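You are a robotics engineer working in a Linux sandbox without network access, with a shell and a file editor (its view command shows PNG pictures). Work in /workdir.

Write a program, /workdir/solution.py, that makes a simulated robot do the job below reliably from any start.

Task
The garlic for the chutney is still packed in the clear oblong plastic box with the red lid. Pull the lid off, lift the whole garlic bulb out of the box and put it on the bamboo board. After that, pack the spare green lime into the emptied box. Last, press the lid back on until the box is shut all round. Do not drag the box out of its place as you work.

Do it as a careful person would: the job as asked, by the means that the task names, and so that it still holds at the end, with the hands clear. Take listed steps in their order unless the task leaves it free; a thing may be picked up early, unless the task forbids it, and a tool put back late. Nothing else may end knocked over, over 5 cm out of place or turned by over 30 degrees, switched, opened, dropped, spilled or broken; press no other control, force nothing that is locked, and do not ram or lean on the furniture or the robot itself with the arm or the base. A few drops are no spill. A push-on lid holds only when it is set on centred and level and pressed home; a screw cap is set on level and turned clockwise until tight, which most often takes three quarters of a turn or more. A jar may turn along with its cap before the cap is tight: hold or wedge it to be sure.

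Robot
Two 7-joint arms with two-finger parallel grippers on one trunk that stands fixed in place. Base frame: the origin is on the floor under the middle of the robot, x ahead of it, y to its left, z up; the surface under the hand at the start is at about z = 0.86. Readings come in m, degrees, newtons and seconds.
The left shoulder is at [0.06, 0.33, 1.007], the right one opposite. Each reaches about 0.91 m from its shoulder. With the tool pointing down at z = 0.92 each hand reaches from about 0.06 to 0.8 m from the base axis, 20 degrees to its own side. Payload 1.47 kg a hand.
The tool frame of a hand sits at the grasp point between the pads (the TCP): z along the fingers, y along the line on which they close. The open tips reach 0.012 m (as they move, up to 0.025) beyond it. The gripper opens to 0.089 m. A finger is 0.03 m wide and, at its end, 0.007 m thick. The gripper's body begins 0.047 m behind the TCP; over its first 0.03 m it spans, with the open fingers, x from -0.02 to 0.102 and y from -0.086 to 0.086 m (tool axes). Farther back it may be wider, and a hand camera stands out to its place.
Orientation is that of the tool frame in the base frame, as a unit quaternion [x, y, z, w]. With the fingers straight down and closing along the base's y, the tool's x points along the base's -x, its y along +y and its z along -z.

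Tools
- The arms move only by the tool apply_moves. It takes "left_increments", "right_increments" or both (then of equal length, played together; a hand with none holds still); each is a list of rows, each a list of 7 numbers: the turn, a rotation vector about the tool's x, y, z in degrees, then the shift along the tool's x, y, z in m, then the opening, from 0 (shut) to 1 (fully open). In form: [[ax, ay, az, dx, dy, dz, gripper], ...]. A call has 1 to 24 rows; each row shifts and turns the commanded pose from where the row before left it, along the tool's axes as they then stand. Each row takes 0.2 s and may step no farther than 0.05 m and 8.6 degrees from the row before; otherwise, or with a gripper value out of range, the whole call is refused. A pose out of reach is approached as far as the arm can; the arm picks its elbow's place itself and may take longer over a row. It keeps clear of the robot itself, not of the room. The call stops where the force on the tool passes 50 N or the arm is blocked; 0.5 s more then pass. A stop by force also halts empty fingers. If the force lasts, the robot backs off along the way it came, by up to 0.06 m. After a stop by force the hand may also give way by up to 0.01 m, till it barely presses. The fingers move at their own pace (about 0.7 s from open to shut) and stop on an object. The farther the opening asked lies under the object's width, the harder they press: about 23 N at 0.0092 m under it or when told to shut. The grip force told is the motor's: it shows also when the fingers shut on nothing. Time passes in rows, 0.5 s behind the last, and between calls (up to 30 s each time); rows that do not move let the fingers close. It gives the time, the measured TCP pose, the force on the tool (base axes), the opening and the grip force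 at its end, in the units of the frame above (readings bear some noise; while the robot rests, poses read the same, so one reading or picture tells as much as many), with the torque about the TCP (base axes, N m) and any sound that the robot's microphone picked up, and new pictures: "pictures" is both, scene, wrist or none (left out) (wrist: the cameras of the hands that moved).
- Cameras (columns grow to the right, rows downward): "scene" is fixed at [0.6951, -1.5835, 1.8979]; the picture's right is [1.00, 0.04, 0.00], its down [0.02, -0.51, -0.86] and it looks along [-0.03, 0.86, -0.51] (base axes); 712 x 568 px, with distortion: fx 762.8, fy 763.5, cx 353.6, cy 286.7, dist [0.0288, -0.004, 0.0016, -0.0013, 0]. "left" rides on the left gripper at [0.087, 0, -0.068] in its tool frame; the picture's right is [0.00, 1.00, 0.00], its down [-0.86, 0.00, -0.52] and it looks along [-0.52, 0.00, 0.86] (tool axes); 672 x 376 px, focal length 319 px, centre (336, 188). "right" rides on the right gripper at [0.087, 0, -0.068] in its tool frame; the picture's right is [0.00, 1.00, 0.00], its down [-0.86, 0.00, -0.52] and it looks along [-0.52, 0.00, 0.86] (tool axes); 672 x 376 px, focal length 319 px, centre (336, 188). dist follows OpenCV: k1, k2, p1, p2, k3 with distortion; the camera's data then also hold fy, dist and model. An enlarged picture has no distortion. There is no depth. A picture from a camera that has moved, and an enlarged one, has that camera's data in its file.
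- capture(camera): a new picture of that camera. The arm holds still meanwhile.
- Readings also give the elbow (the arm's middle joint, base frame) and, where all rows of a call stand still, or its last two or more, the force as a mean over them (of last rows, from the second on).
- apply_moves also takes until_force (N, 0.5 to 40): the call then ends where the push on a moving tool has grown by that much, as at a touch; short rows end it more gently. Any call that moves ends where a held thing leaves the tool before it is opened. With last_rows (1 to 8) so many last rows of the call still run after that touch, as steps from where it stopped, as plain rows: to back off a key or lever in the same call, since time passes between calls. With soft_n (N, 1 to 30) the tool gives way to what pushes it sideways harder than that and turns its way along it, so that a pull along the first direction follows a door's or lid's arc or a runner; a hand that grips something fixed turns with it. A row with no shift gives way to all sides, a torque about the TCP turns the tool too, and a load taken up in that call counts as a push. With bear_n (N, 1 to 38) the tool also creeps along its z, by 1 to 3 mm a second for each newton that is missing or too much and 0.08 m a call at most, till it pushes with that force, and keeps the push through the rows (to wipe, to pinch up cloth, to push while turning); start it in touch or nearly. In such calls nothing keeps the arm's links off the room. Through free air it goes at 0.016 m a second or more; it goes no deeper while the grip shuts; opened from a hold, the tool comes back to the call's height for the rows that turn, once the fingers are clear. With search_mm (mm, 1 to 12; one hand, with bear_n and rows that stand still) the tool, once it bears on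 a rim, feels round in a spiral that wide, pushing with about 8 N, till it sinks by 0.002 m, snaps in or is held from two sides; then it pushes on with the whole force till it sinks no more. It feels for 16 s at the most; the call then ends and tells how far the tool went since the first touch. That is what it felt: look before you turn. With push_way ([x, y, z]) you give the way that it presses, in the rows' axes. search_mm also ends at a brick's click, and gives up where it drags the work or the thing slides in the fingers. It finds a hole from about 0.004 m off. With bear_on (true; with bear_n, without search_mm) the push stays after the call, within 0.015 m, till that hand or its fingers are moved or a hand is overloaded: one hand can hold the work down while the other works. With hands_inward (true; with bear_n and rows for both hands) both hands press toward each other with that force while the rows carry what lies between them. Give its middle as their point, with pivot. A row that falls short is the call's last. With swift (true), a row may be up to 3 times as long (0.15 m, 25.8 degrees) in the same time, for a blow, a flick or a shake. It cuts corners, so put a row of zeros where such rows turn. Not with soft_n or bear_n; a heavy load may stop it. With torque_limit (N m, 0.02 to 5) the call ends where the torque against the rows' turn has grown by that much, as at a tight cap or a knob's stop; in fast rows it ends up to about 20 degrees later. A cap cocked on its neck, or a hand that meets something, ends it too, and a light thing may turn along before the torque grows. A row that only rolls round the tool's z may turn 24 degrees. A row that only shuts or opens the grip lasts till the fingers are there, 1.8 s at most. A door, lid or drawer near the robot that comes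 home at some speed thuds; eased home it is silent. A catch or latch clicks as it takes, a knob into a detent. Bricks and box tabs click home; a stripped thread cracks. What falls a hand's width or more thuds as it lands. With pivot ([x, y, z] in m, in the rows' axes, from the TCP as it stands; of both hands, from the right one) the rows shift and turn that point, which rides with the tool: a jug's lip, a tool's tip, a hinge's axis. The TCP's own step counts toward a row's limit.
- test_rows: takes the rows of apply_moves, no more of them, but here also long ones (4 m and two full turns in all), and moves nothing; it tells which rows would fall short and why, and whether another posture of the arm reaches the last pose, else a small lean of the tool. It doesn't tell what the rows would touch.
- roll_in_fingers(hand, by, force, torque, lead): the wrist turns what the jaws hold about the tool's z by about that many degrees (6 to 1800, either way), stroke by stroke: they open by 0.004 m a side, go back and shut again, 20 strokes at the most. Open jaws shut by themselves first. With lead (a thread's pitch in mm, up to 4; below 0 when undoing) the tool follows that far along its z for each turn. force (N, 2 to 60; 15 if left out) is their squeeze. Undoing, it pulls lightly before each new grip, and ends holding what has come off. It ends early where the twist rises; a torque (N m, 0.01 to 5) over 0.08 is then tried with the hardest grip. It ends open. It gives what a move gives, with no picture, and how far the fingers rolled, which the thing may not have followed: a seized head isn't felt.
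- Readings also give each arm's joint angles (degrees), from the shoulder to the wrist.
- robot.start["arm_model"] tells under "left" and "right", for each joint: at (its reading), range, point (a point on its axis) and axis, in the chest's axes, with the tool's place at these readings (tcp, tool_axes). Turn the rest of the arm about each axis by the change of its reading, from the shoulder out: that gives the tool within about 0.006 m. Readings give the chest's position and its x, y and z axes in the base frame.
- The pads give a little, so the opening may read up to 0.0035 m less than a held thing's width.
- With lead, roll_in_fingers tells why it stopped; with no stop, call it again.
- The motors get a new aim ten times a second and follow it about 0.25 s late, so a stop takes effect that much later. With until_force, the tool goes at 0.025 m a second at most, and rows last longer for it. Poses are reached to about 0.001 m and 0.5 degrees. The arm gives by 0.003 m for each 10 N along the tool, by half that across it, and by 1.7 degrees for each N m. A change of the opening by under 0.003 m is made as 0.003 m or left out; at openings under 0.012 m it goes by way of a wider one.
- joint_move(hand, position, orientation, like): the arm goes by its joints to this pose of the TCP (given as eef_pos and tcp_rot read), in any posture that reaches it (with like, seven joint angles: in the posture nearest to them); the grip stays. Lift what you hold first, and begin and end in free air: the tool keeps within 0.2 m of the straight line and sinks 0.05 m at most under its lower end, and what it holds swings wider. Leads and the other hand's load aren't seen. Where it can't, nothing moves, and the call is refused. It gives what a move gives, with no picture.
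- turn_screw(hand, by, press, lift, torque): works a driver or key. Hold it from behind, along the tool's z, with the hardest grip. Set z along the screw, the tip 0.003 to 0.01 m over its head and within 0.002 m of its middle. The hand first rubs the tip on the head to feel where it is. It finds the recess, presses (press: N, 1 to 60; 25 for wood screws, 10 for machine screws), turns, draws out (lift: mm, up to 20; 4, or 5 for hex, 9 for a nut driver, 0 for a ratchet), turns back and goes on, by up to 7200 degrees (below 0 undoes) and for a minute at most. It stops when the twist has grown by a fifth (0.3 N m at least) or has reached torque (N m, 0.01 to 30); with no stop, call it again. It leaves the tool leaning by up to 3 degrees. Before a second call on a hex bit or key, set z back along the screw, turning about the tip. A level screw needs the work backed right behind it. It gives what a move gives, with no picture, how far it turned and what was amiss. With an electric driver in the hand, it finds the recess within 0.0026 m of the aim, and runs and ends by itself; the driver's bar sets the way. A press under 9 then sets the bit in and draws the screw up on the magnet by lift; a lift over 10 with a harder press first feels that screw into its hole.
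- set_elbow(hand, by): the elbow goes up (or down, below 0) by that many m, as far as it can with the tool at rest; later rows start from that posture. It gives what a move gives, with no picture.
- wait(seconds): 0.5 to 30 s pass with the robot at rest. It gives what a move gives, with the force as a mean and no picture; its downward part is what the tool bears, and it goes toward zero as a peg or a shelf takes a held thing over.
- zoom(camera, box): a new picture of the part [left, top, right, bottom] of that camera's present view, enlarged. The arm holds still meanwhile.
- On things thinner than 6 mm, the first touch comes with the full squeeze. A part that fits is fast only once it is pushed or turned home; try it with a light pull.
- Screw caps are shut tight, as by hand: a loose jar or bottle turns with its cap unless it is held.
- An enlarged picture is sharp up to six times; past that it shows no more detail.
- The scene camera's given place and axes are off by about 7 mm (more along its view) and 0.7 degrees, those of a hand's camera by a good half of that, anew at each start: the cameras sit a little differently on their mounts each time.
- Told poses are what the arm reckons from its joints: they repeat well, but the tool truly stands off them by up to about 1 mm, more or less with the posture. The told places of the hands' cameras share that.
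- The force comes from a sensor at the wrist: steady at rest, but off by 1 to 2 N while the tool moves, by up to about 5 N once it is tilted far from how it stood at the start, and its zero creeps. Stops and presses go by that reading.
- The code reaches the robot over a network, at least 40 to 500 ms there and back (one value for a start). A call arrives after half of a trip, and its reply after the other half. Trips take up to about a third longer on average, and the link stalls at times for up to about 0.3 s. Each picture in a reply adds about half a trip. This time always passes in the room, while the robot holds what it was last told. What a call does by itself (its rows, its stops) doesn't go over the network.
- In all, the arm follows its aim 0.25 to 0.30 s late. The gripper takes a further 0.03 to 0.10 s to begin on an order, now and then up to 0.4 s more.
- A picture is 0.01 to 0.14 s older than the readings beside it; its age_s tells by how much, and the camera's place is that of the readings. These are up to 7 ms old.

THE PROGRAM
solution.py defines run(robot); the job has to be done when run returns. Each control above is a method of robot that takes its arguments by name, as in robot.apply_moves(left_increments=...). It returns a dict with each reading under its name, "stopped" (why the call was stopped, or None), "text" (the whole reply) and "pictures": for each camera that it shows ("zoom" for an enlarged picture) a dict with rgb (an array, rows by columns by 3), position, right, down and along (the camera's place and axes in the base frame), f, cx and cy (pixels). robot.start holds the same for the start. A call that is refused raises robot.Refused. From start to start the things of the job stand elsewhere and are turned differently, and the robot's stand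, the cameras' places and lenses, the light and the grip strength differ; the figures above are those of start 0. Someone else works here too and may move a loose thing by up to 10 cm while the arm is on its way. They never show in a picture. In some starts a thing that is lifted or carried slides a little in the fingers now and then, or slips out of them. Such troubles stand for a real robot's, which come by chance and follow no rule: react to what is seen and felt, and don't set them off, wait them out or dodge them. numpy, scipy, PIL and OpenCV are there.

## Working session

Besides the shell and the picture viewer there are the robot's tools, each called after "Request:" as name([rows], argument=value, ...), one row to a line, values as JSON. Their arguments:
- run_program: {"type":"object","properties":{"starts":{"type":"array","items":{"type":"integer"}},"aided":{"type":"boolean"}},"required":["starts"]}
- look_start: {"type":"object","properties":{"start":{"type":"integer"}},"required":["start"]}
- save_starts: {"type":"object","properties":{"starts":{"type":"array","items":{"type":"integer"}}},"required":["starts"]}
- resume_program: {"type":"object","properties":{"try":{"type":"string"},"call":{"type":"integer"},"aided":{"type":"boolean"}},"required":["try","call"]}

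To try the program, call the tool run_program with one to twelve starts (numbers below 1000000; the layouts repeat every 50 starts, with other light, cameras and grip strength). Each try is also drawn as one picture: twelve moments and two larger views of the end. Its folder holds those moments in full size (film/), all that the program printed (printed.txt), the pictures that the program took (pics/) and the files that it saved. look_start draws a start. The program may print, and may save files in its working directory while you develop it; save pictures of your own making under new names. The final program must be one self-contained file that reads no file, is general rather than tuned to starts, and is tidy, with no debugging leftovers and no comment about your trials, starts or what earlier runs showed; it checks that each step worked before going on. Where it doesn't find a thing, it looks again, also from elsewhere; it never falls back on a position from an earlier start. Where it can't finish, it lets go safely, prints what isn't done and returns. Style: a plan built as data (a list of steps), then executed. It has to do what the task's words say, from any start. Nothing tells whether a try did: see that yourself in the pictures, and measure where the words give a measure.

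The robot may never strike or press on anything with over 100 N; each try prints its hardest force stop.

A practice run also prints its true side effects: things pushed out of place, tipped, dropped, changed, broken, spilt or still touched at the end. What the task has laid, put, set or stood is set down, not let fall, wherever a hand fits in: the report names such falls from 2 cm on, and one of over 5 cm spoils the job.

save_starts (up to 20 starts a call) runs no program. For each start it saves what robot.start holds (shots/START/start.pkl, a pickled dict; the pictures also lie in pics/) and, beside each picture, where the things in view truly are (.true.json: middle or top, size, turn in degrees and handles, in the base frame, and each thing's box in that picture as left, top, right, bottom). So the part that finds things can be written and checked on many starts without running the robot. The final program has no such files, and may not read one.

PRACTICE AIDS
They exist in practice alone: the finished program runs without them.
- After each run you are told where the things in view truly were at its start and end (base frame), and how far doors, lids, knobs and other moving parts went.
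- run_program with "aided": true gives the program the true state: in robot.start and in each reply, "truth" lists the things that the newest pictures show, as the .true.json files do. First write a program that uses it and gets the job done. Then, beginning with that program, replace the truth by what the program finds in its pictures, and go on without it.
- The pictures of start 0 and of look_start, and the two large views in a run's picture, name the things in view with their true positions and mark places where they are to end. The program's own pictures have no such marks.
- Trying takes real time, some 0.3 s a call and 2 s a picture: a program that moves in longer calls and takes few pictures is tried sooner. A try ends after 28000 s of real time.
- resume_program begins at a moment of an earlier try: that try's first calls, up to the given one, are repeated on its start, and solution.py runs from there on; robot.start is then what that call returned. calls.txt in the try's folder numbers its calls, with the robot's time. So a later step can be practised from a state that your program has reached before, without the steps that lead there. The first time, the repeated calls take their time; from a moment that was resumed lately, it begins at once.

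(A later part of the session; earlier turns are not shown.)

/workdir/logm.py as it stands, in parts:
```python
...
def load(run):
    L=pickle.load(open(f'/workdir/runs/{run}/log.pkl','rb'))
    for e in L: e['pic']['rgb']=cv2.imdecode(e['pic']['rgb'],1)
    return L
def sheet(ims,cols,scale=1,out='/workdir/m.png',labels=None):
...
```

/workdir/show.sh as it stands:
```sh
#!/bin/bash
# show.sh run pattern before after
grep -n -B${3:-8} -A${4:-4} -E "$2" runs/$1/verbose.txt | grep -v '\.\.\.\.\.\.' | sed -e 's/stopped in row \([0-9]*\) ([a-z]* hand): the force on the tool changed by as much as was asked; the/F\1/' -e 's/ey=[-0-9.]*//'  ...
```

Request:
run_program(starts=[0,2,6,10,11,15,20,25,26,29], aided=true)

```text
start 0: the program ran to its end; ended at 315 s after 143 calls; force stops 0; side effects: none; picture: runs/023_start0/film.png
truly, at the start (base frame, m): food box middle [0.53, -0.02, 0.89], turned 0.0 degrees; garlic bulb middle [0.529, -0.021, 0.89], turned -90.0 degrees; bamboo board middle [0.813, -0.165, 0.869], turned -94.0 degrees; lime middle [0.454, 0.244, 0.884]; food box top [0.53, -0.02, 0.864], turned 0.0 degrees; lid middle [0.53, -0.02, 0.919], turned 0.0 degrees; garlic clove middle [0.682, 0.192, 0.87], turned -142.0 degrees
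truly, at the end (base frame, m): food box middle [0.531, -0.023, 0.89], turned -1.0 degrees; garlic bulb middle [0.73, 0.01, 0.904], turned 133.0 degrees; bamboo board middle [0.813, -0.165, 0.869], turned -94.0 degrees; lime middle [0.532, -0.025, 0.888]; food box top [0.531, -0.023, 0.864], turned -1.0 degrees; garlic clove middle [0.688, 0.229, 0.87], turned 126.0 degrees; small steel bowl middle [0.68, 0.385, 0.88], turned -90.0 degrees; garlic clove middle [0.682, 0.192, 0.87], turned -142.0 degrees; garlic clove middle [0.725, 0.23, 0.87], turned 94.0 degrees; small steel plate middle [0.71, 0.205, 0.868], turned -90.0 degrees; garlic clove middle [0.714, 0.173, 0.87], turned -90.0 degrees; garlic clove middle [0.74, 0.199, 0.87], turned 2.0 degrees; small steel bowl middle [0.77, 0.33, 0.88], turned -90.0 degrees; lid middle [0.531, -0.023, 0.919], turned -1.0 degrees; small steel bowl middle [0.78, 0.43, 0.88], turned -90.0 degrees; stone mortar middle [0.87, 0.2, 0.896], turned -90.0 degrees
RESULT test drop:unpack_garlic:0.0
Not yet done: put the garlic on the board (INJECTED drop)

start 2: the program ran to its end; ended at 247 s after 144 calls; force stops 0; side effects: none; picture: runs/023_start2/film.png
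truly, at the start (base frame, m): food box middle [0.53, -0.02, 0.89], turned 0.0 degrees; garlic bulb middle [0.529, -0.021, 0.89], turned -90.0 degrees; bamboo board middle [0.813, -0.165, 0.869], turned -94.0 degrees; lime middle [0.501, 0.151, 0.884]; food box top [0.53, -0.02, 0.864], turned 0.0 degrees; lid middle [0.53, -0.02, 0.919], turned 0.0 degrees
truly, at the end (base frame, m): food box middle [0.523, -0.021, 0.89], turned 0.0 degrees; garlic bulb middle [0.742, 0.004, 0.897], turned -78.0 degrees; bamboo board middle [0.813, -0.165, 0.869], turned -94.0 degrees; lime middle [0.523, -0.022, 0.888]; food box top [0.523, -0.021, 0.864], turned 0.0 degrees; small steel bowl middle [0.68, 0.385, 0.88], turned -90.0 degrees; garlic clove middle [0.688, 0.229, 0.87], turned 126.0 degrees; garlic clove middle [0.682, 0.192, 0.87], turned -142.0 degrees; garlic clove middle [0.725, 0.23, 0.87], turned 94.0 degrees; small steel plate middle [0.71, 0.205, 0.868], turned -90.0 degrees; garlic clove middle [0.714, 0.173, 0.87], turned -90.0 degrees; garlic clove middle [0.74, 0.199, 0.87], turned 2.0 degrees; small steel bowl middle [0.77, 0.33, 0.88], turned -90.0 degrees; lid middle [0.523, -0.021, 0.919], turned 0.0 degrees; small steel bowl middle [0.78, 0.43, 0.88], turned -90.0 degrees; stone mortar middle [0.87, 0.2, 0.896], turned -90.0 degrees
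truly, parts that move: top left counter drawer slides from 0 (shut) to 705 (open) mm: 0 at the start, 0 to 0 on the way, 0 at the end; second left counter drawer slides from 0 (shut) to 705 (open) mm: 0 at the start, 0 to 0 on the way, 0 at the end
RESULT test drop:unpack_garlic:0.4
Not yet done: put the garlic on the board (INJECTED drop)

start 6: the program ran to its end; ended at 274 s after 146 calls; force stops 0; side effects: none; picture: runs/023_start6/film.png
truly, at the start (base frame, m): food box middle [0.53, -0.02, 0.89], turned 0.0 degrees; garlic bulb middle [0.529, -0.021, 0.89], turned -90.0 degrees; bamboo board middle [0.813, -0.165, 0.869], turned -94.0 degrees; lime middle [0.482, 0.372, 0.884]; food box top [0.53, -0.02, 0.864], turned 0.0 degrees; lid middle [0.53, -0.02, 0.919], turned 0.0 degrees
truly, at the end (base frame, m): food box middle [0.506, -0.023, 0.89], turned -1.0 degrees; garlic bulb middle [0.718, 0.016, 0.904], turned 103.0 degrees; bamboo board middle [0.813, -0.165, 0.869], turned -94.0 degrees; lime middle [0.504, -0.023, 0.887]; food box top [0.506, -0.023, 0.864], turned -1.0 degrees; small steel bowl middle [0.68, 0.385, 0.88], turned -90.0 degrees; garlic clove middle [0.688, 0.229, 0.87], turned 126.0 degrees; garlic clove middle [0.682, 0.192, 0.87], turned -142.0 degrees; garlic clove middle [0.725, 0.23, 0.87], turned 94.0 degrees; small steel plate middle [0.71, 0.205, 0.868], turned -90.0 degrees; garlic clove middle [0.714, 0.173, 0.87], turned -90.0 degrees; garlic clove middle [0.74, 0.199, 0.87], turned 2.0 degrees; small steel bowl middle [0.77, 0.33, 0.88], turned -90.0 degrees; lid middle [0.506, -0.023, 0.919], turned -1.0 degrees; small steel bowl middle [0.78, 0.43, 0.88], turned -90.0 degrees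; stone mortar middle [0.87, 0.2, 0.896], turned -90.0 degrees
RESULT test drop:unpack_garlic:0.6
Not yet done: put the garlic on the board (INJECTED drop)
MOVED 81 unpack_garlic/take food box [0.527, -0.021, 0.89] [0.507, -0.021, 0.89]

start 10: the program ran to its end; ended at 295 s after 142 calls; force stops 0; side effects: none; picture: runs/023_start10/film.png
truly, at the start (base frame, m): food box middle [0.48, -0.02, 0.89], turned 0.0 degrees; garlic bulb middle [0.479, -0.021, 0.89], turned -90.0 degrees; bamboo board middle [0.763, -0.165, 0.869], turned -94.0 degrees; lime middle [0.496, 0.227, 0.884]; food box top [0.48, -0.02, 0.864], turned 0.0 degrees; lid middle [0.48, -0.02, 0.919], turned 0.0 degrees; garlic clove middle [0.632, 0.192, 0.87], turned -142.0 degrees
truly, at the end (base frame, m): food box middle [0.481, -0.024, 0.89], turned -1.0 degrees; garlic bulb middle [0.673, 0.011, 0.904], turned 153.0 degrees; bamboo board middle [0.763, -0.165, 0.869], turned -94.0 degrees; lime middle [0.479, -0.025, 0.888]; food box top [0.481, -0.024, 0.864], turned -1.0 degrees; small steel bowl middle [0.63, 0.385, 0.88], turned -90.0 degrees; small steel plate middle [0.66, 0.205, 0.868], turned -90.0 degrees; small steel bowl middle [0.72, 0.33, 0.88], turned -90.0 degrees; lid middle [0.481, -0.024, 0.919], turned -1.0 degrees; stone mortar middle [0.82, 0.2, 0.896], turned -90.0 degrees; turmeric cup middle [0.692, -0.561, 0.882], turned -90.0 degrees; tempering pan middle [0.712, -0.219, 0.917], turned -90.0 degrees; steel spoon middle [0.777, -0.25, 0.93], turned -84.0 degrees; rock salt cup middle [0.653, -0.615, 0.882], turned -90.0 degrees; top left counter drawer middle [0.653, 0.189, 0.741], slid to 0.0 (shut 0.0, open 0.705);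 flowered dish middle [0.774, -0.197, 0.892], turned -90.0 degrees
truly, parts that move: top left counter drawer slides from 0 (shut) to 705 (open) mm: 0 at the start, 0 to 0 on the way, 0 at the end; second left counter drawer slides from 0 (shut) to 705 (open) mm: 0 at the start, 0 to 0 on the way, 0 at the end
RESULT test drop:pack_lime:0.4
Not yet done: pack the lime into the box (INJECTED drop)

start 11: the program ran to its end; ended at 345 s after 192 calls; force stops 0; side effects: none; picture: runs/023_start11/film.png
truly, at the start (base frame, m): food box middle [0.53, -0.02, 0.89], turned 0.0 degrees; garlic bulb middle [0.529, -0.021, 0.89], turned -90.0 degrees; bamboo board middle [0.813, -0.165, 0.869], turned -94.0 degrees; lime middle [0.58, 0.191, 0.884]; food box top [0.53, -0.02, 0.864], turned 0.0 degrees; lid middle [0.53, -0.02, 0.919], turned 0.0 degrees; garlic clove middle [0.682, 0.192, 0.87], turned -142.0 degrees; garlic clove middle [0.688, 0.229, 0.87], turned 126.0 degrees
truly, at the end (base frame, m): food box middle [0.531, -0.021, 0.89], turned -2.0 degrees; garlic bulb middle [0.726, 0.008, 0.904], turned 154.0 degrees; bamboo board middle [0.813, -0.165, 0.869], turned -94.0 degrees; lime middle [0.533, -0.023, 0.887]; food box top [0.531, -0.021, 0.864], turned -2.0 degrees; small steel bowl middle [0.68, 0.385, 0.88], turned -90.0 degrees; garlic clove middle [0.688, 0.229, 0.87], turned 126.0 degrees; garlic clove middle [0.682, 0.192, 0.87], turned -142.0 degrees; garlic clove middle [0.725, 0.23, 0.87], turned 94.0 degrees; small steel plate middle [0.71, 0.205, 0.868], turned -90.0 degrees; garlic clove middle [0.714, 0.173, 0.87], turned -90.0 degrees; garlic clove middle [0.74, 0.199, 0.87], turned 2.0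 degrees; small steel bowl middle [0.77, 0.33, 0.88], turned -90.0 degrees; lid middle [0.531, -0.021, 0.919], turned -2.0 degrees; small steel bowl middle [0.78, 0.43, 0.88], turned -90.0 degrees; stone mortar middle [0.87, 0.2, 0.896], turned -90.0 degrees
RESULT test drop:pack_lime:0.85
Not yet done: pull the lid off (the load slipped out of the right hand)
Not yet done: pack the lime into the box (INJECTED drop)
Not yet done: pack the lime into the box (the fingers met something on their way to the lime)
Not yet done: set the lid on the box (the load slipped out of the right hand)

start 15: the program ran to its end; ended at 301 s after 141 calls; force stops 0; side effects: none; picture: runs/023_start15/film.png
truly, at the start (base frame, m): food box middle [0.53, 0.03, 0.89], turned 0.0 degrees; garlic bulb middle [0.529, 0.029, 0.89], turned -90.0 degrees; bamboo board middle [0.813, -0.115, 0.869], turned -94.0 degrees; lime middle [0.483, 0.164, 0.884]; food box top [0.53, 0.03, 0.864], turned 0.0 degrees; lid middle [0.53, 0.03, 0.919], turned 0.0 degrees
truly, at the end (base frame, m): food box middle [0.531, 0.027, 0.89], turned 1.0 degrees; garlic bulb middle [0.727, 0.059, 0.904], turned 158.0 degrees; bamboo board middle [0.813, -0.115, 0.869], turned -94.0 degrees; lime middle [0.532, 0.029, 0.887]; food box top [0.531, 0.027, 0.864], turned 1.0 degrees; garlic clove middle [0.682, 0.242, 0.87], turned -142.0 degrees; garlic clove middle [0.688, 0.279, 0.87], turned 126.0 degrees; small steel plate middle [0.71, 0.255, 0.868], turned -90.0 degrees; garlic clove middle [0.714, 0.223, 0.87], turned -90.0 degrees; garlic clove middle [0.725, 0.28, 0.87], turned 94.0 degrees; small steel bowl middle [0.68, 0.435, 0.88], turned -90.0 degrees; garlic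 clove middle [0.74, 0.249, 0.87], turned 2.0 degrees; lid middle [0.531, 0.027, 0.919], turned 1.0 degrees; small steel bowl middle [0.77, 0.38, 0.88], turned -90.0 degrees; small steel bowl middle [0.78, 0.48, 0.88], turned -90.0 degrees; turmeric cup middle [0.742, -0.511, 0.882], turned -90.0 degrees
RESULT test drop:pack_lime:0.7
Not yet done: pack the lime into the box (INJECTED drop)

start 20: the program ran to its end; ended at 387 s after 196 calls; force stops 0; side effects: none; picture: runs/023_start20/film.png
truly, at the start (base frame, m): food box middle [0.58, -0.02, 0.89], turned 0.0 degrees; garlic bulb middle [0.579, -0.021, 0.89], turned -90.0 degrees; bamboo board middle [0.863, -0.165, 0.869], turned -94.0 degrees; lime middle [0.531, 0.249, 0.884]; food box top [0.58, -0.02, 0.864], turned 0.0 degrees; lid middle [0.58, -0.02, 0.919], turned 0.0 degrees
truly, at the end (base frame, m): food box middle [0.58, -0.02, 0.89], turned 0.0 degrees; garlic bulb middle [0.78, 0.006, 0.904], turned 154.0 degrees; bamboo board middle [0.863, -0.165, 0.869], turned -94.0 degrees; lime middle [0.58, -0.021, 0.888]; food box top [0.58, -0.02, 0.864], turned 0.0 degrees; small steel bowl middle [0.73, 0.385, 0.88], turned -90.0 degrees; garlic clove middle [0.738, 0.228, 0.87], turned 126.0 degrees; garlic clove middle [0.732, 0.192, 0.87], turned -142.0 degrees; small steel plate middle [0.76, 0.205, 0.868], turned -90.0 degrees; garlic clove middle [0.775, 0.23, 0.87], turned 94.0 degrees; garlic clove middle [0.764, 0.173, 0.87], turned -90.0 degrees; garlic clove middle [0.79, 0.199, 0.87], turned 2.0 degrees; lid middle [0.594, -0.108, 0.878], turned 1.0 degrees; small steel bowl middle [0.82, 0.33, 0.88], turned -90.0 degrees; small steel bowl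 middle [0.83, 0.43, 0.88], turned -90.0 degrees
truly, parts that move: top left counter drawer slides from 0 (shut) to 705 (open) mm: 0 at the start, 0 to 0 on the way, 0 at the end
RESULT test drop:set_lid_on:1.0
Not yet done: set the lid on the box (INJECTED drop)
Not yet done: set the lid on the box (the lid's outline does not fit; it may have moved)
Not yet done: set the lid on the box (the lid's outline does not fit; it may have moved)
Not yet done: set the lid on the box (the lid's outline does not fit; it may have moved)
Not yet done: set the lid on the box (the lid's outline does not fit; it may have moved)
Not yet done: set the lid on the box (the lid's outline does not fit; it may have moved)
Not yet done: set the lid on the box (the lid's outline does not fit; it may have moved)
Not yet done: set the lid on the box (the lid's outline does not fit; it may have moved)
Not yet done: set the lid on the box (the lid's outline does not fit; it may have moved)
Not yet done: set the lid on the box (the lid's outline does not fit; it may have moved)
NOT DONE: set the lid on the box
NOT DONE: press the lid home

start 25: the program ran to its end; ended at 258 s after 149 calls; force stops 0; side effects: none; picture: runs/023_start25/film.png
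truly, at the start (base frame, m): food box middle [0.53, -0.02, 0.89], turned 0.0 degrees; garlic bulb middle [0.529, -0.021, 0.89], turned -90.0 degrees; bamboo board middle [0.813, -0.165, 0.869], turned -94.0 degrees; lime middle [0.573, 0.216, 0.884]; food box top [0.53, -0.02, 0.864], turned 0.0 degrees; lid middle [0.53, -0.02, 0.919], turned 0.0 degrees; garlic clove middle [0.682, 0.192, 0.87], turned -142.0 degrees
truly, at the end (base frame, m): food box middle [0.53, -0.024, 0.89], turned -2.0 degrees; garlic bulb middle [0.728, 0.009, 0.904], turned 155.0 degrees; bamboo board middle [0.813, -0.165, 0.869], turned -94.0 degrees; lime middle [0.53, -0.025, 0.888]; food box top [0.53, -0.024, 0.864], turned -2.0 degrees; small steel bowl middle [0.68, 0.385, 0.88], turned -90.0 degrees; garlic clove middle [0.688, 0.229, 0.87], turned 126.0 degrees; garlic clove middle [0.682, 0.192, 0.87], turned -142.0 degrees; small steel plate middle [0.71, 0.205, 0.868], turned -90.0 degrees; small steel bowl middle [0.77, 0.33, 0.88], turned -90.0 degrees; lid middle [0.53, -0.024, 0.919], turned -2.0 degrees; small steel bowl middle [0.78, 0.43, 0.88], turned -90.0 degrees; stone mortar middle [0.87, 0.2, 0.896], turned -90.0 degrees; top left counter drawer middle [0.703, 0.189, 0.741], slid to 0.0 (shut 0.0, open 0.705); turmeric cup middle [0.742, -0.561, 0.882], turned -90.0 degrees; rock salt cup middle [0.703, -0.615, 0.882], turned -90.0 degrees
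truly, parts that move: top left counter drawer slides from 0 (shut) to 705 (open) mm: 0 at the start, 0 to 0 on the way, 0 at the end
RESULT test drop:open_box:0.25
Not yet done: pull the lid off (INJECTED drop)

start 26: the program ran to its end; ended at 254 s after 129 calls; force stops 0; side effects: none; picture: runs/023_start26/film.png
truly, at the start (base frame, m): food box middle [0.53, 0.03, 0.89], turned 0.0 degrees; garlic bulb middle [0.529, 0.029, 0.89], turned -90.0 degrees; bamboo board middle [0.813, -0.115, 0.869], turned -94.0 degrees; lime middle [0.448, 0.419, 0.884]; food box top [0.53, 0.03, 0.864], turned 0.0 degrees; lid middle [0.53, 0.03, 0.919], turned 0.0 degrees; garlic clove middle [0.682, 0.242, 0.87], turned -142.0 degrees; garlic clove middle [0.688, 0.279, 0.87], turned 126.0 degrees; garlic clove middle [0.714, 0.223, 0.87], turned -90.0 degrees
truly, at the end (base frame, m): food box middle [0.53, 0.033, 0.89], turned 1.0 degrees; garlic bulb middle [0.721, 0.061, 0.904], turned 158.0 degrees; bamboo board middle [0.813, -0.115, 0.869], turned -94.0 degrees; lime middle [0.545, 0.026, 0.888]; food box top [0.53, 0.033, 0.864], turned 1.0 degrees; garlic clove middle [0.682, 0.242, 0.87], turned -142.0 degrees; garlic clove middle [0.688, 0.279, 0.87], turned 126.0 degrees; small steel plate middle [0.71, 0.255, 0.868], turned -90.0 degrees; garlic clove middle [0.714, 0.223, 0.87], turned -90.0 degrees; garlic clove middle [0.725, 0.281, 0.87], turned 94.0 degrees; small steel bowl middle [0.68, 0.435, 0.88], turned -90.0 degrees; lid middle [0.53, 0.033, 0.919], turned 1.0 degrees; garlic clove middle [0.74, 0.249, 0.87], turned 2.0 degrees; small steel bowl middle [0.77, 0.38, 0.88], turned -90.0 degrees; small steel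 bowl middle [0.78, 0.48, 0.88], turned -90.0 degrees; rock salt cup middle [0.703, -0.565, 0.882], turned -90.0 degrees
RESULT test left

start 29: the program ran to its end; ended at 288 s after 165 calls; force stops 0; side effects: none; picture: runs/023_start29/film.png
truly, at the start (base frame, m): food box middle [0.53, -0.02, 0.89], turned 0.0 degrees; garlic bulb middle [0.529, -0.021, 0.89], turned -90.0 degrees; bamboo board middle [0.813, -0.165, 0.869], turned -94.0 degrees; lime middle [0.379, 0.205, 0.884]; food box top [0.53, -0.02, 0.864], turned 0.0 degrees; lid middle [0.53, -0.02, 0.919], turned 0.0 degrees
truly, at the end (base frame, m): food box middle [0.53, -0.023, 0.89], turned -1.0 degrees; garlic bulb middle [0.727, 0.009, 0.904], turned 151.0 degrees; bamboo board middle [0.813, -0.165, 0.869], turned -94.0 degrees; lime middle [0.529, -0.024, 0.888]; food box top [0.53, -0.023, 0.864], turned -1.0 degrees; small steel bowl middle [0.68, 0.385, 0.88], turned -90.0 degrees; garlic clove middle [0.688, 0.229, 0.87], turned 126.0 degrees; garlic clove middle [0.682, 0.192, 0.87], turned -142.0 degrees; garlic clove middle [0.725, 0.231, 0.87], turned 94.0 degrees; small steel plate middle [0.71, 0.205, 0.868], turned -90.0 degrees; garlic clove middle [0.714, 0.173, 0.87], turned -90.0 degrees; garlic clove middle [0.74, 0.199, 0.87], turned 2.0 degrees; small steel bowl middle [0.77, 0.33, 0.88], turned -90.0 degrees; lid middle [0.53, -0.023, 0.919], turned -1.0 degrees; small steel bowl middle [0.78, 0.43, 0.88], turned -90.0 degrees; stone mortar middle [0.87, 0.2, 0.896], turned -90.0 degrees
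truly, parts that move: top left counter drawer slides from 0 (shut) to 705 (open) mm: 0 at the start, 0 to 0 on the way, 0 at the end
RESULT test drop:set_lid_on:0.6
Not yet done: set the lid on the box (INJECTED drop)
```

```bash
cd /workdir; ./show.sh 023_start20 'INJECTED' 3 32 200; echo; ./show.sh 023_start6 'INJECTED' 4 30 200; cat logm.py
```

```text
121-      TRUE lid [0.555, -0.174, 0.902] -> [0.578, -0.146, 0.955] 0.0 1
122-   102 t=216.2 set_lid_on/aim_at_box/travel/before r p=[0.5796, -0.1045, 0.9851] hd=-0.5 tl=0.0 F=[0.0, 0.0, 0.1] w=0.0888   
123-      TRUE lid [0.578, -0.146, 0.955] -> [0.594, -0.108, 0.878] 1.0 0
124:Not yet done: set the lid on the box (INJECTED drop)
125-   103 t=217.4 withdraw/let_go/park r p=[0.5801, -0.105, 1.0393] hd=-0.5 tl=0.0 F=[-0.1, -0.1, -0.2] w=0.0888   
126-   104 t=219.2 withdraw/let_go/park/swing r p=[0.4494, -0.3611, 1.11] hd=-0.0 tl=0.4 F=[0.2, -0.2, -0.2] w=0.0888   
127-   105 t=221.7 sight_lid/look_at/travel/travel r p=[0.5278, -0.1737, 1.0371] hd=0.1 tl=15.9 F=[-0.1, -0.5, 0.1] w=0.0888   
128-   107 t=224.0 sight_lid/look_at/travel/travel r p=[0.5409, -0.1087, 1.034] hd=0.1 tl=21.4 F=[0.1, -0.4, 0.1] w=0.0888   
129-   109 t=227.6 locate_lid/look_at/travel/travel r p=[0.5939, -0.1176, 1.0105] hd=69.8 tl=4.9 F=[0.1, 0.1, 0.0] w=0.0888   
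130-      lid [ 0.6008 -0.1151  0.9002] [29.48  1.37  0.04] [0.35, 0.94]
131-   111 t=232.0 take_lid/come_to_lid/travel/travel r p=[0.6019, -0.1063, 0.9704] hd=0.2 tl=29.4 F=[0.3, -0.5, -0.6] w=0.0353   
132-      fit_lid fails the lid's outline does not fit; it may have moved [3.65]
133-Not yet done: set the lid on the box (the lid's outline does not fit; it may have moved)
134-   113 t=234.3 withdraw/let_go/release r p=[0.6019, -0.1062, 0.9704] hd=0.2 tl=29.4 F=[0.3, -0.4, -0.6] w=0.0511   
135-   114 t=236.2 withdraw/let_go/release r p=[0.6033, -0.1352, 1.0231] hd=0.3 tl=29.4 F=[0.5, -0.4, -0.6] w=0.0511   
136-   115 t=237.3 withdraw/let_go/park r p=[0.6036, -0.1359, 1.0378] hd=0.3 tl=29.4 F=[0.2, -0.2, -0.7] w=0.0511   
137-   116 t=239.1 withdraw/let_go/park/swing r p=[0.4499, -0.3608, 1.111] hd=0.1 tl=0.4 F=[0.0, -0.2, 0.0] w=0.0511   
138-   117 t=241.8 sight_lid/look_at/travel/travel r p=[0.5521, -0.1139, 1.053] hd=-0.2 tl=22.7 F=[0.2, -0.7, 0.4] w=0.0888   
139-   119 t=245.6 locate_lid/look_at/travel/travel r p=[0.5948, -0.1187, 1.032] hd=69.9 tl=4.9 F=[0.1, -0.3, 0.0] w=0.0888   
140-      lid [ 0.6016 -0.1154  0.8995] [28.98  1.73  0.18] [0.39, 1.01]
141-   121 t=250.0 take_lid/come_to_lid/travel/travel r p=[0.6032, -0.1063, 0.9689] hd=0.5 tl=28.9 F=[-0.1, -0.2, -0.3] w=0.0353   
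142-      fit_lid fails the lid's outline does not fit; it may have moved [2.62]
143-Not yet done: set the lid on the box (the lid's outline does not fit; it may have moved)
144-   123 t=252.3 withdraw/let_go/release r p=[0.6032, -0.1063, 0.9689] hd=0.5 tl=28.9 F=[0.1, -0.2, -0.3] w=0.0511   
145-   124 t=254.2 withdraw/let_go/release r p=[0.605, -0.1349, 1.0217] hd=0.5 tl=28.9 F=[0.0, -0.5, -0.5] w=0.0511   
146-   125 t=255.4 withdraw/let_go/park r p=[0.6054, -0.1358, 1.0379] hd=0.5 tl=28.9 F=[0.2, -0.2, -0.5] w=0.0511   
147-   126 t=258.0 withdraw/let_go/park/swing r p=[0.451, -0.3592, 1.1104] hd=-0.1 tl=0.2 F=[0.2, 0.0, 0.1] w=0.0511   
148-   127 t=261.5 sight_lid/look_at/travel/travel r p=[0.551, -0.1157, 1.0547] hd=0.0 tl=23.4 F=[0.0, -0.7, 0.2] w=0.0888   
149-   129 t=265.3 locate_lid/look_at/travel/travel r p=[0.5933, -0.1197, 1.0343] hd=70.0 tl=5.3 F=[0.1, -0.1, 0.1] w=0.0888   
150-      lid [ 0.6004 -0.1153  0.8985] [28.77  1.35  0.25] [0.4, 0.96]
151-   131 t=269.7 take_lid/come_to_lid/travel/travel r p=[0.6004, -0.1064, 0.9705] hd=0.9 tl=29.0 F=[-0.1, -0.3, -0.5] w=0.0355   
152-      fit_lid fails the lid's outline does not fit; it may have moved [2.85]
153-Not yet done: set the lid on the box (the lid's outline does not fit; it may have moved)
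154-   133 t=272.0 withdraw/let_go/release r p=[0.6004, -0.1064, 0.9705] hd=0.9 tl=29.0 F=[0.1, -0.4, -0.5] w=0.0516   
155-   134 t=273.9 withdraw/let_go/release r p=[0.602, -0.1351, 1.0229] hd=0.9 tl=29.0 F=[0.1, -0.3, -0.3] w=0.0516   
156-   135 t=275.0 withdraw/let_go/park r p=[0.6017, -0.1361, 1.0398] hd=0.9 tl=29.0 F=[0.0, -0.5, -0.5] w=0.0516   

73-      TRUE garlic bulb [0.53, -0.021, 0.969] -> [0.644, -0.002, 0.969] -158.0 13
74-    67 t=131.7 lay/set_down/travel/before l p=[0.6472, -0.0018, 0.9696] hd=21.1 tl=10.0 F=[-0.3, 0.0, 0.2] w=0.0888   
75-      TRUE food box [0.53, -0.02, 0.89] -> [0.527, -0.021, 0.89] 0.0 0
76-      TRUE garlic bulb [0.644, -0.002, 0.969] -> [0.634, -0.027, 0.887] 127.0 0
77:Not yet done: put the garlic on the board (INJECTED drop)
78-    68 t=133.1 withdraw/let_go/release l p=[0.6472, -0.0018, 0.9696] hd=21.1 tl=10.0 F=[-0.4, 0.1, 0.1] w=0.0888   
79-      TRUE garlic bulb [0.634, -0.027, 0.887] -> [0.633, -0.026, 0.886] 127.0 3
80-    69 t=134.8 withdraw/let_go/release l p=[0.6363, -0.0011, 1.0281] hd=21.1 tl=10.0 F=[-0.4, 0.1, 0.0] w=0.0888   
81-    70 t=135.8 withdraw/let_go/park l p=[0.6366, -0.001, 1.0387] hd=21.1 tl=10.0 F=[-0.2, 0.2, 0.0] w=0.0888   
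82-    71 t=138.5 withdraw/let_go/park/swing l p=[0.5308, 0.289, 1.1095] hd=0.0 tl=0.2 F=[-0.2, 0.1, 0.2] w=0.0888   
83-    72 t=142.0 search/look_at/travel/travel l p=[0.6072, 0.0117, 1.0796] hd=-0.0 tl=41.6 F=[-0.6, 0.1, 0.0] w=0.0888   
84-    74 t=144.2 search/look_at/travel/travel l p=[0.4798, -0.0179, 1.1063] hd=-0.1 tl=23.8 F=[-0.3, 0.0, 0.0] w=0.0888   
85-      ball garlic [ 0.6367 -0.0278  0.88  ]
86-    76 t=146.9 unpack_garlic/take/travel/travel l p=[0.6066, -0.0262, 0.9875] hd=0.1 tl=19.9 F=[-0.4, 0.0, 0.2] w=0.0799   
87-      ball garlic [ 0.6349 -0.0266  0.88  ]
88-    78 t=149.0 unpack_garlic/take l p=[0.6172, -0.0253, 0.9556] hd=0.1 tl=19.9 F=[-0.5, 0.0, 0.0] w=0.0799   
89-    79 t=153.1 unpack_garlic/take/feel l p=[0.6389, -0.0257, 0.8935] hd=0.1 tl=19.9 F=[-0.4, 0.1, 0.2] w=0.0799   
90-    80 t=154.9 unpack_garlic/take/grasp l p=[0.6391, -0.0259, 0.894] hd=0.0 tl=20.1 F=[-0.4, 0.3, 2.2] w=0.0554   
91-      TRUE garlic bulb [0.633, -0.026, 0.886] -> [0.634, -0.025, 0.886] 128.0 2
92-    81 t=156.8 unpack_garlic/take l p=[0.6098, -0.0254, 0.9703] hd=0.1 tl=20.0 F=[-0.2, 0.0, -0.8] w=0.0554   
93-      TRUE food box [0.527, -0.021, 0.89] -> [0.507, -0.021, 0.89] 0.0 0
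94-MOVED 81 unpack_garlic/take food box [0.527, -0.021, 0.89] [0.507, -0.021, 0.89]
95-      TRUE garlic bulb [0.634, -0.025, 0.886] -> [0.604, -0.025, 0.962] 128.0 2
96-    82 t=158.8 lay/set_down/travel/travel l p=[0.7245, 0.0114, 0.971] hd=-25.5 tl=15.2 F=[-0.1, 0.5, -0.9] w=0.0554   
97-      TRUE garlic bulb [0.604, -0.025, 0.962] -> [0.719, 0.015, 0.963] 103.0 5
98-    83 t=162.8 unpack_garlic/lay/set_down/feel l p=[0.7256, 0.0109, 0.9126] hd=-25.6 tl=15.2 F=[0.0, 0.0, 0.4] w=0.0554  STOP F17  
99-      TRUE garlic bulb [0.719, 0.015, 0.963] -> [0.72, 0.014, 0.905] 103.0 5
100-    84 t=164.4 unpack_garlic/lay/set_down/release l p=[0.7256, 0.0109, 0.9126] hd=-25.6 tl=15.2 F=[-0.3, -0.1, 0.0] w=0.0759   
101-      TRUE garlic bulb [0.72, 0.014, 0.905] -> [0.718, 0.016, 0.904] 103.0 3
102-    85 t=166.5 unpack_garlic/lay/set_down/release l p=[0.7013, 0.0218, 1.0091] hd=-25.6 tl=15.2 F=[-0.3, 0.2, -0.1] w=0.0759   
103-    86 t=168.7 search/look_at/travel/travel l p=[0.6071, 0.0103, 1.0782] hd=-0.1 tl=41.7 F=[-0.4, 0.0, 0.2] w=0.0888   
104-      ball garlic [0.7167 0.0146 0.898 ]
105-Done: put the garlic on the board
106-    88 t=171.6 search/look_at/travel/travel l p=[0.52, 0.2508, 1.1095] hd=-0.2 tl=7.8 F=[-0.4, 0.0, 0.1] w=0.0888   
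107-      ball lime [0.4834 0.3718 0.884 ]
import pickle,sys,cv2,numpy as np
def load(run):
    L=pickle.load(open(f'/workdir/runs/{run}/log.pkl','rb'))
    for e in L: e['pic']['rgb']=cv2.imdecode(e['pic']['rgb'],1)
    return L
def sheet(ims,cols,scale=1,out='/workdir/m.png',labels=None):
    ims=[cv2.resize(np.ascontiguousarray(i),None,fx=scale,fy=scale,interpolation=cv2.INTER_AREA if scale<1 else cv2.INTER_CUBIC) for i in ims]
    w=max(i.shape[1] for i in ims);h=max(i.shape[0] for i in ims);rows=(len(ims)+cols-1)//cols
    W=np.zeros((h*rows,w*cols,3),np.uint8)
    for k,i in enumerate(ims):
        if i.ndim==2: i=np.dstack([i]*3)
        i=i.copy()
        if labels: cv2.putText(i,str(labels[k]),(3,14),0,0.45,(255,255,0),1)
        W[k//cols*h:k//cols*h+i.shape[0],k%cols*w:k%cols*w+i.shape[1]]=i
    cv2.imwrite(out,W[...,::-1])
if __name__=='__main__':
    L=load(sys.argv[1]); L=[e for e in L if len(sys.argv)<3 or e['tag'] in sys.argv[2:]]
    sheet([e['pic']['rgb'] for e in L],5,0.55,labels=[e['tag']+' '+e['cam'] for e in L])
```

```bash
cd /workdir && python - <<'E'
from logm import *
L=load('023_start20'); E=[e for e in L if e['n'] in (106,108,110,112)]
sheet([e['pic']['rgb'] for e in E],2,1.3,labels=[f"{e['n']} {e['tag']}" for e in E])
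E
```

```text
(no output)
```

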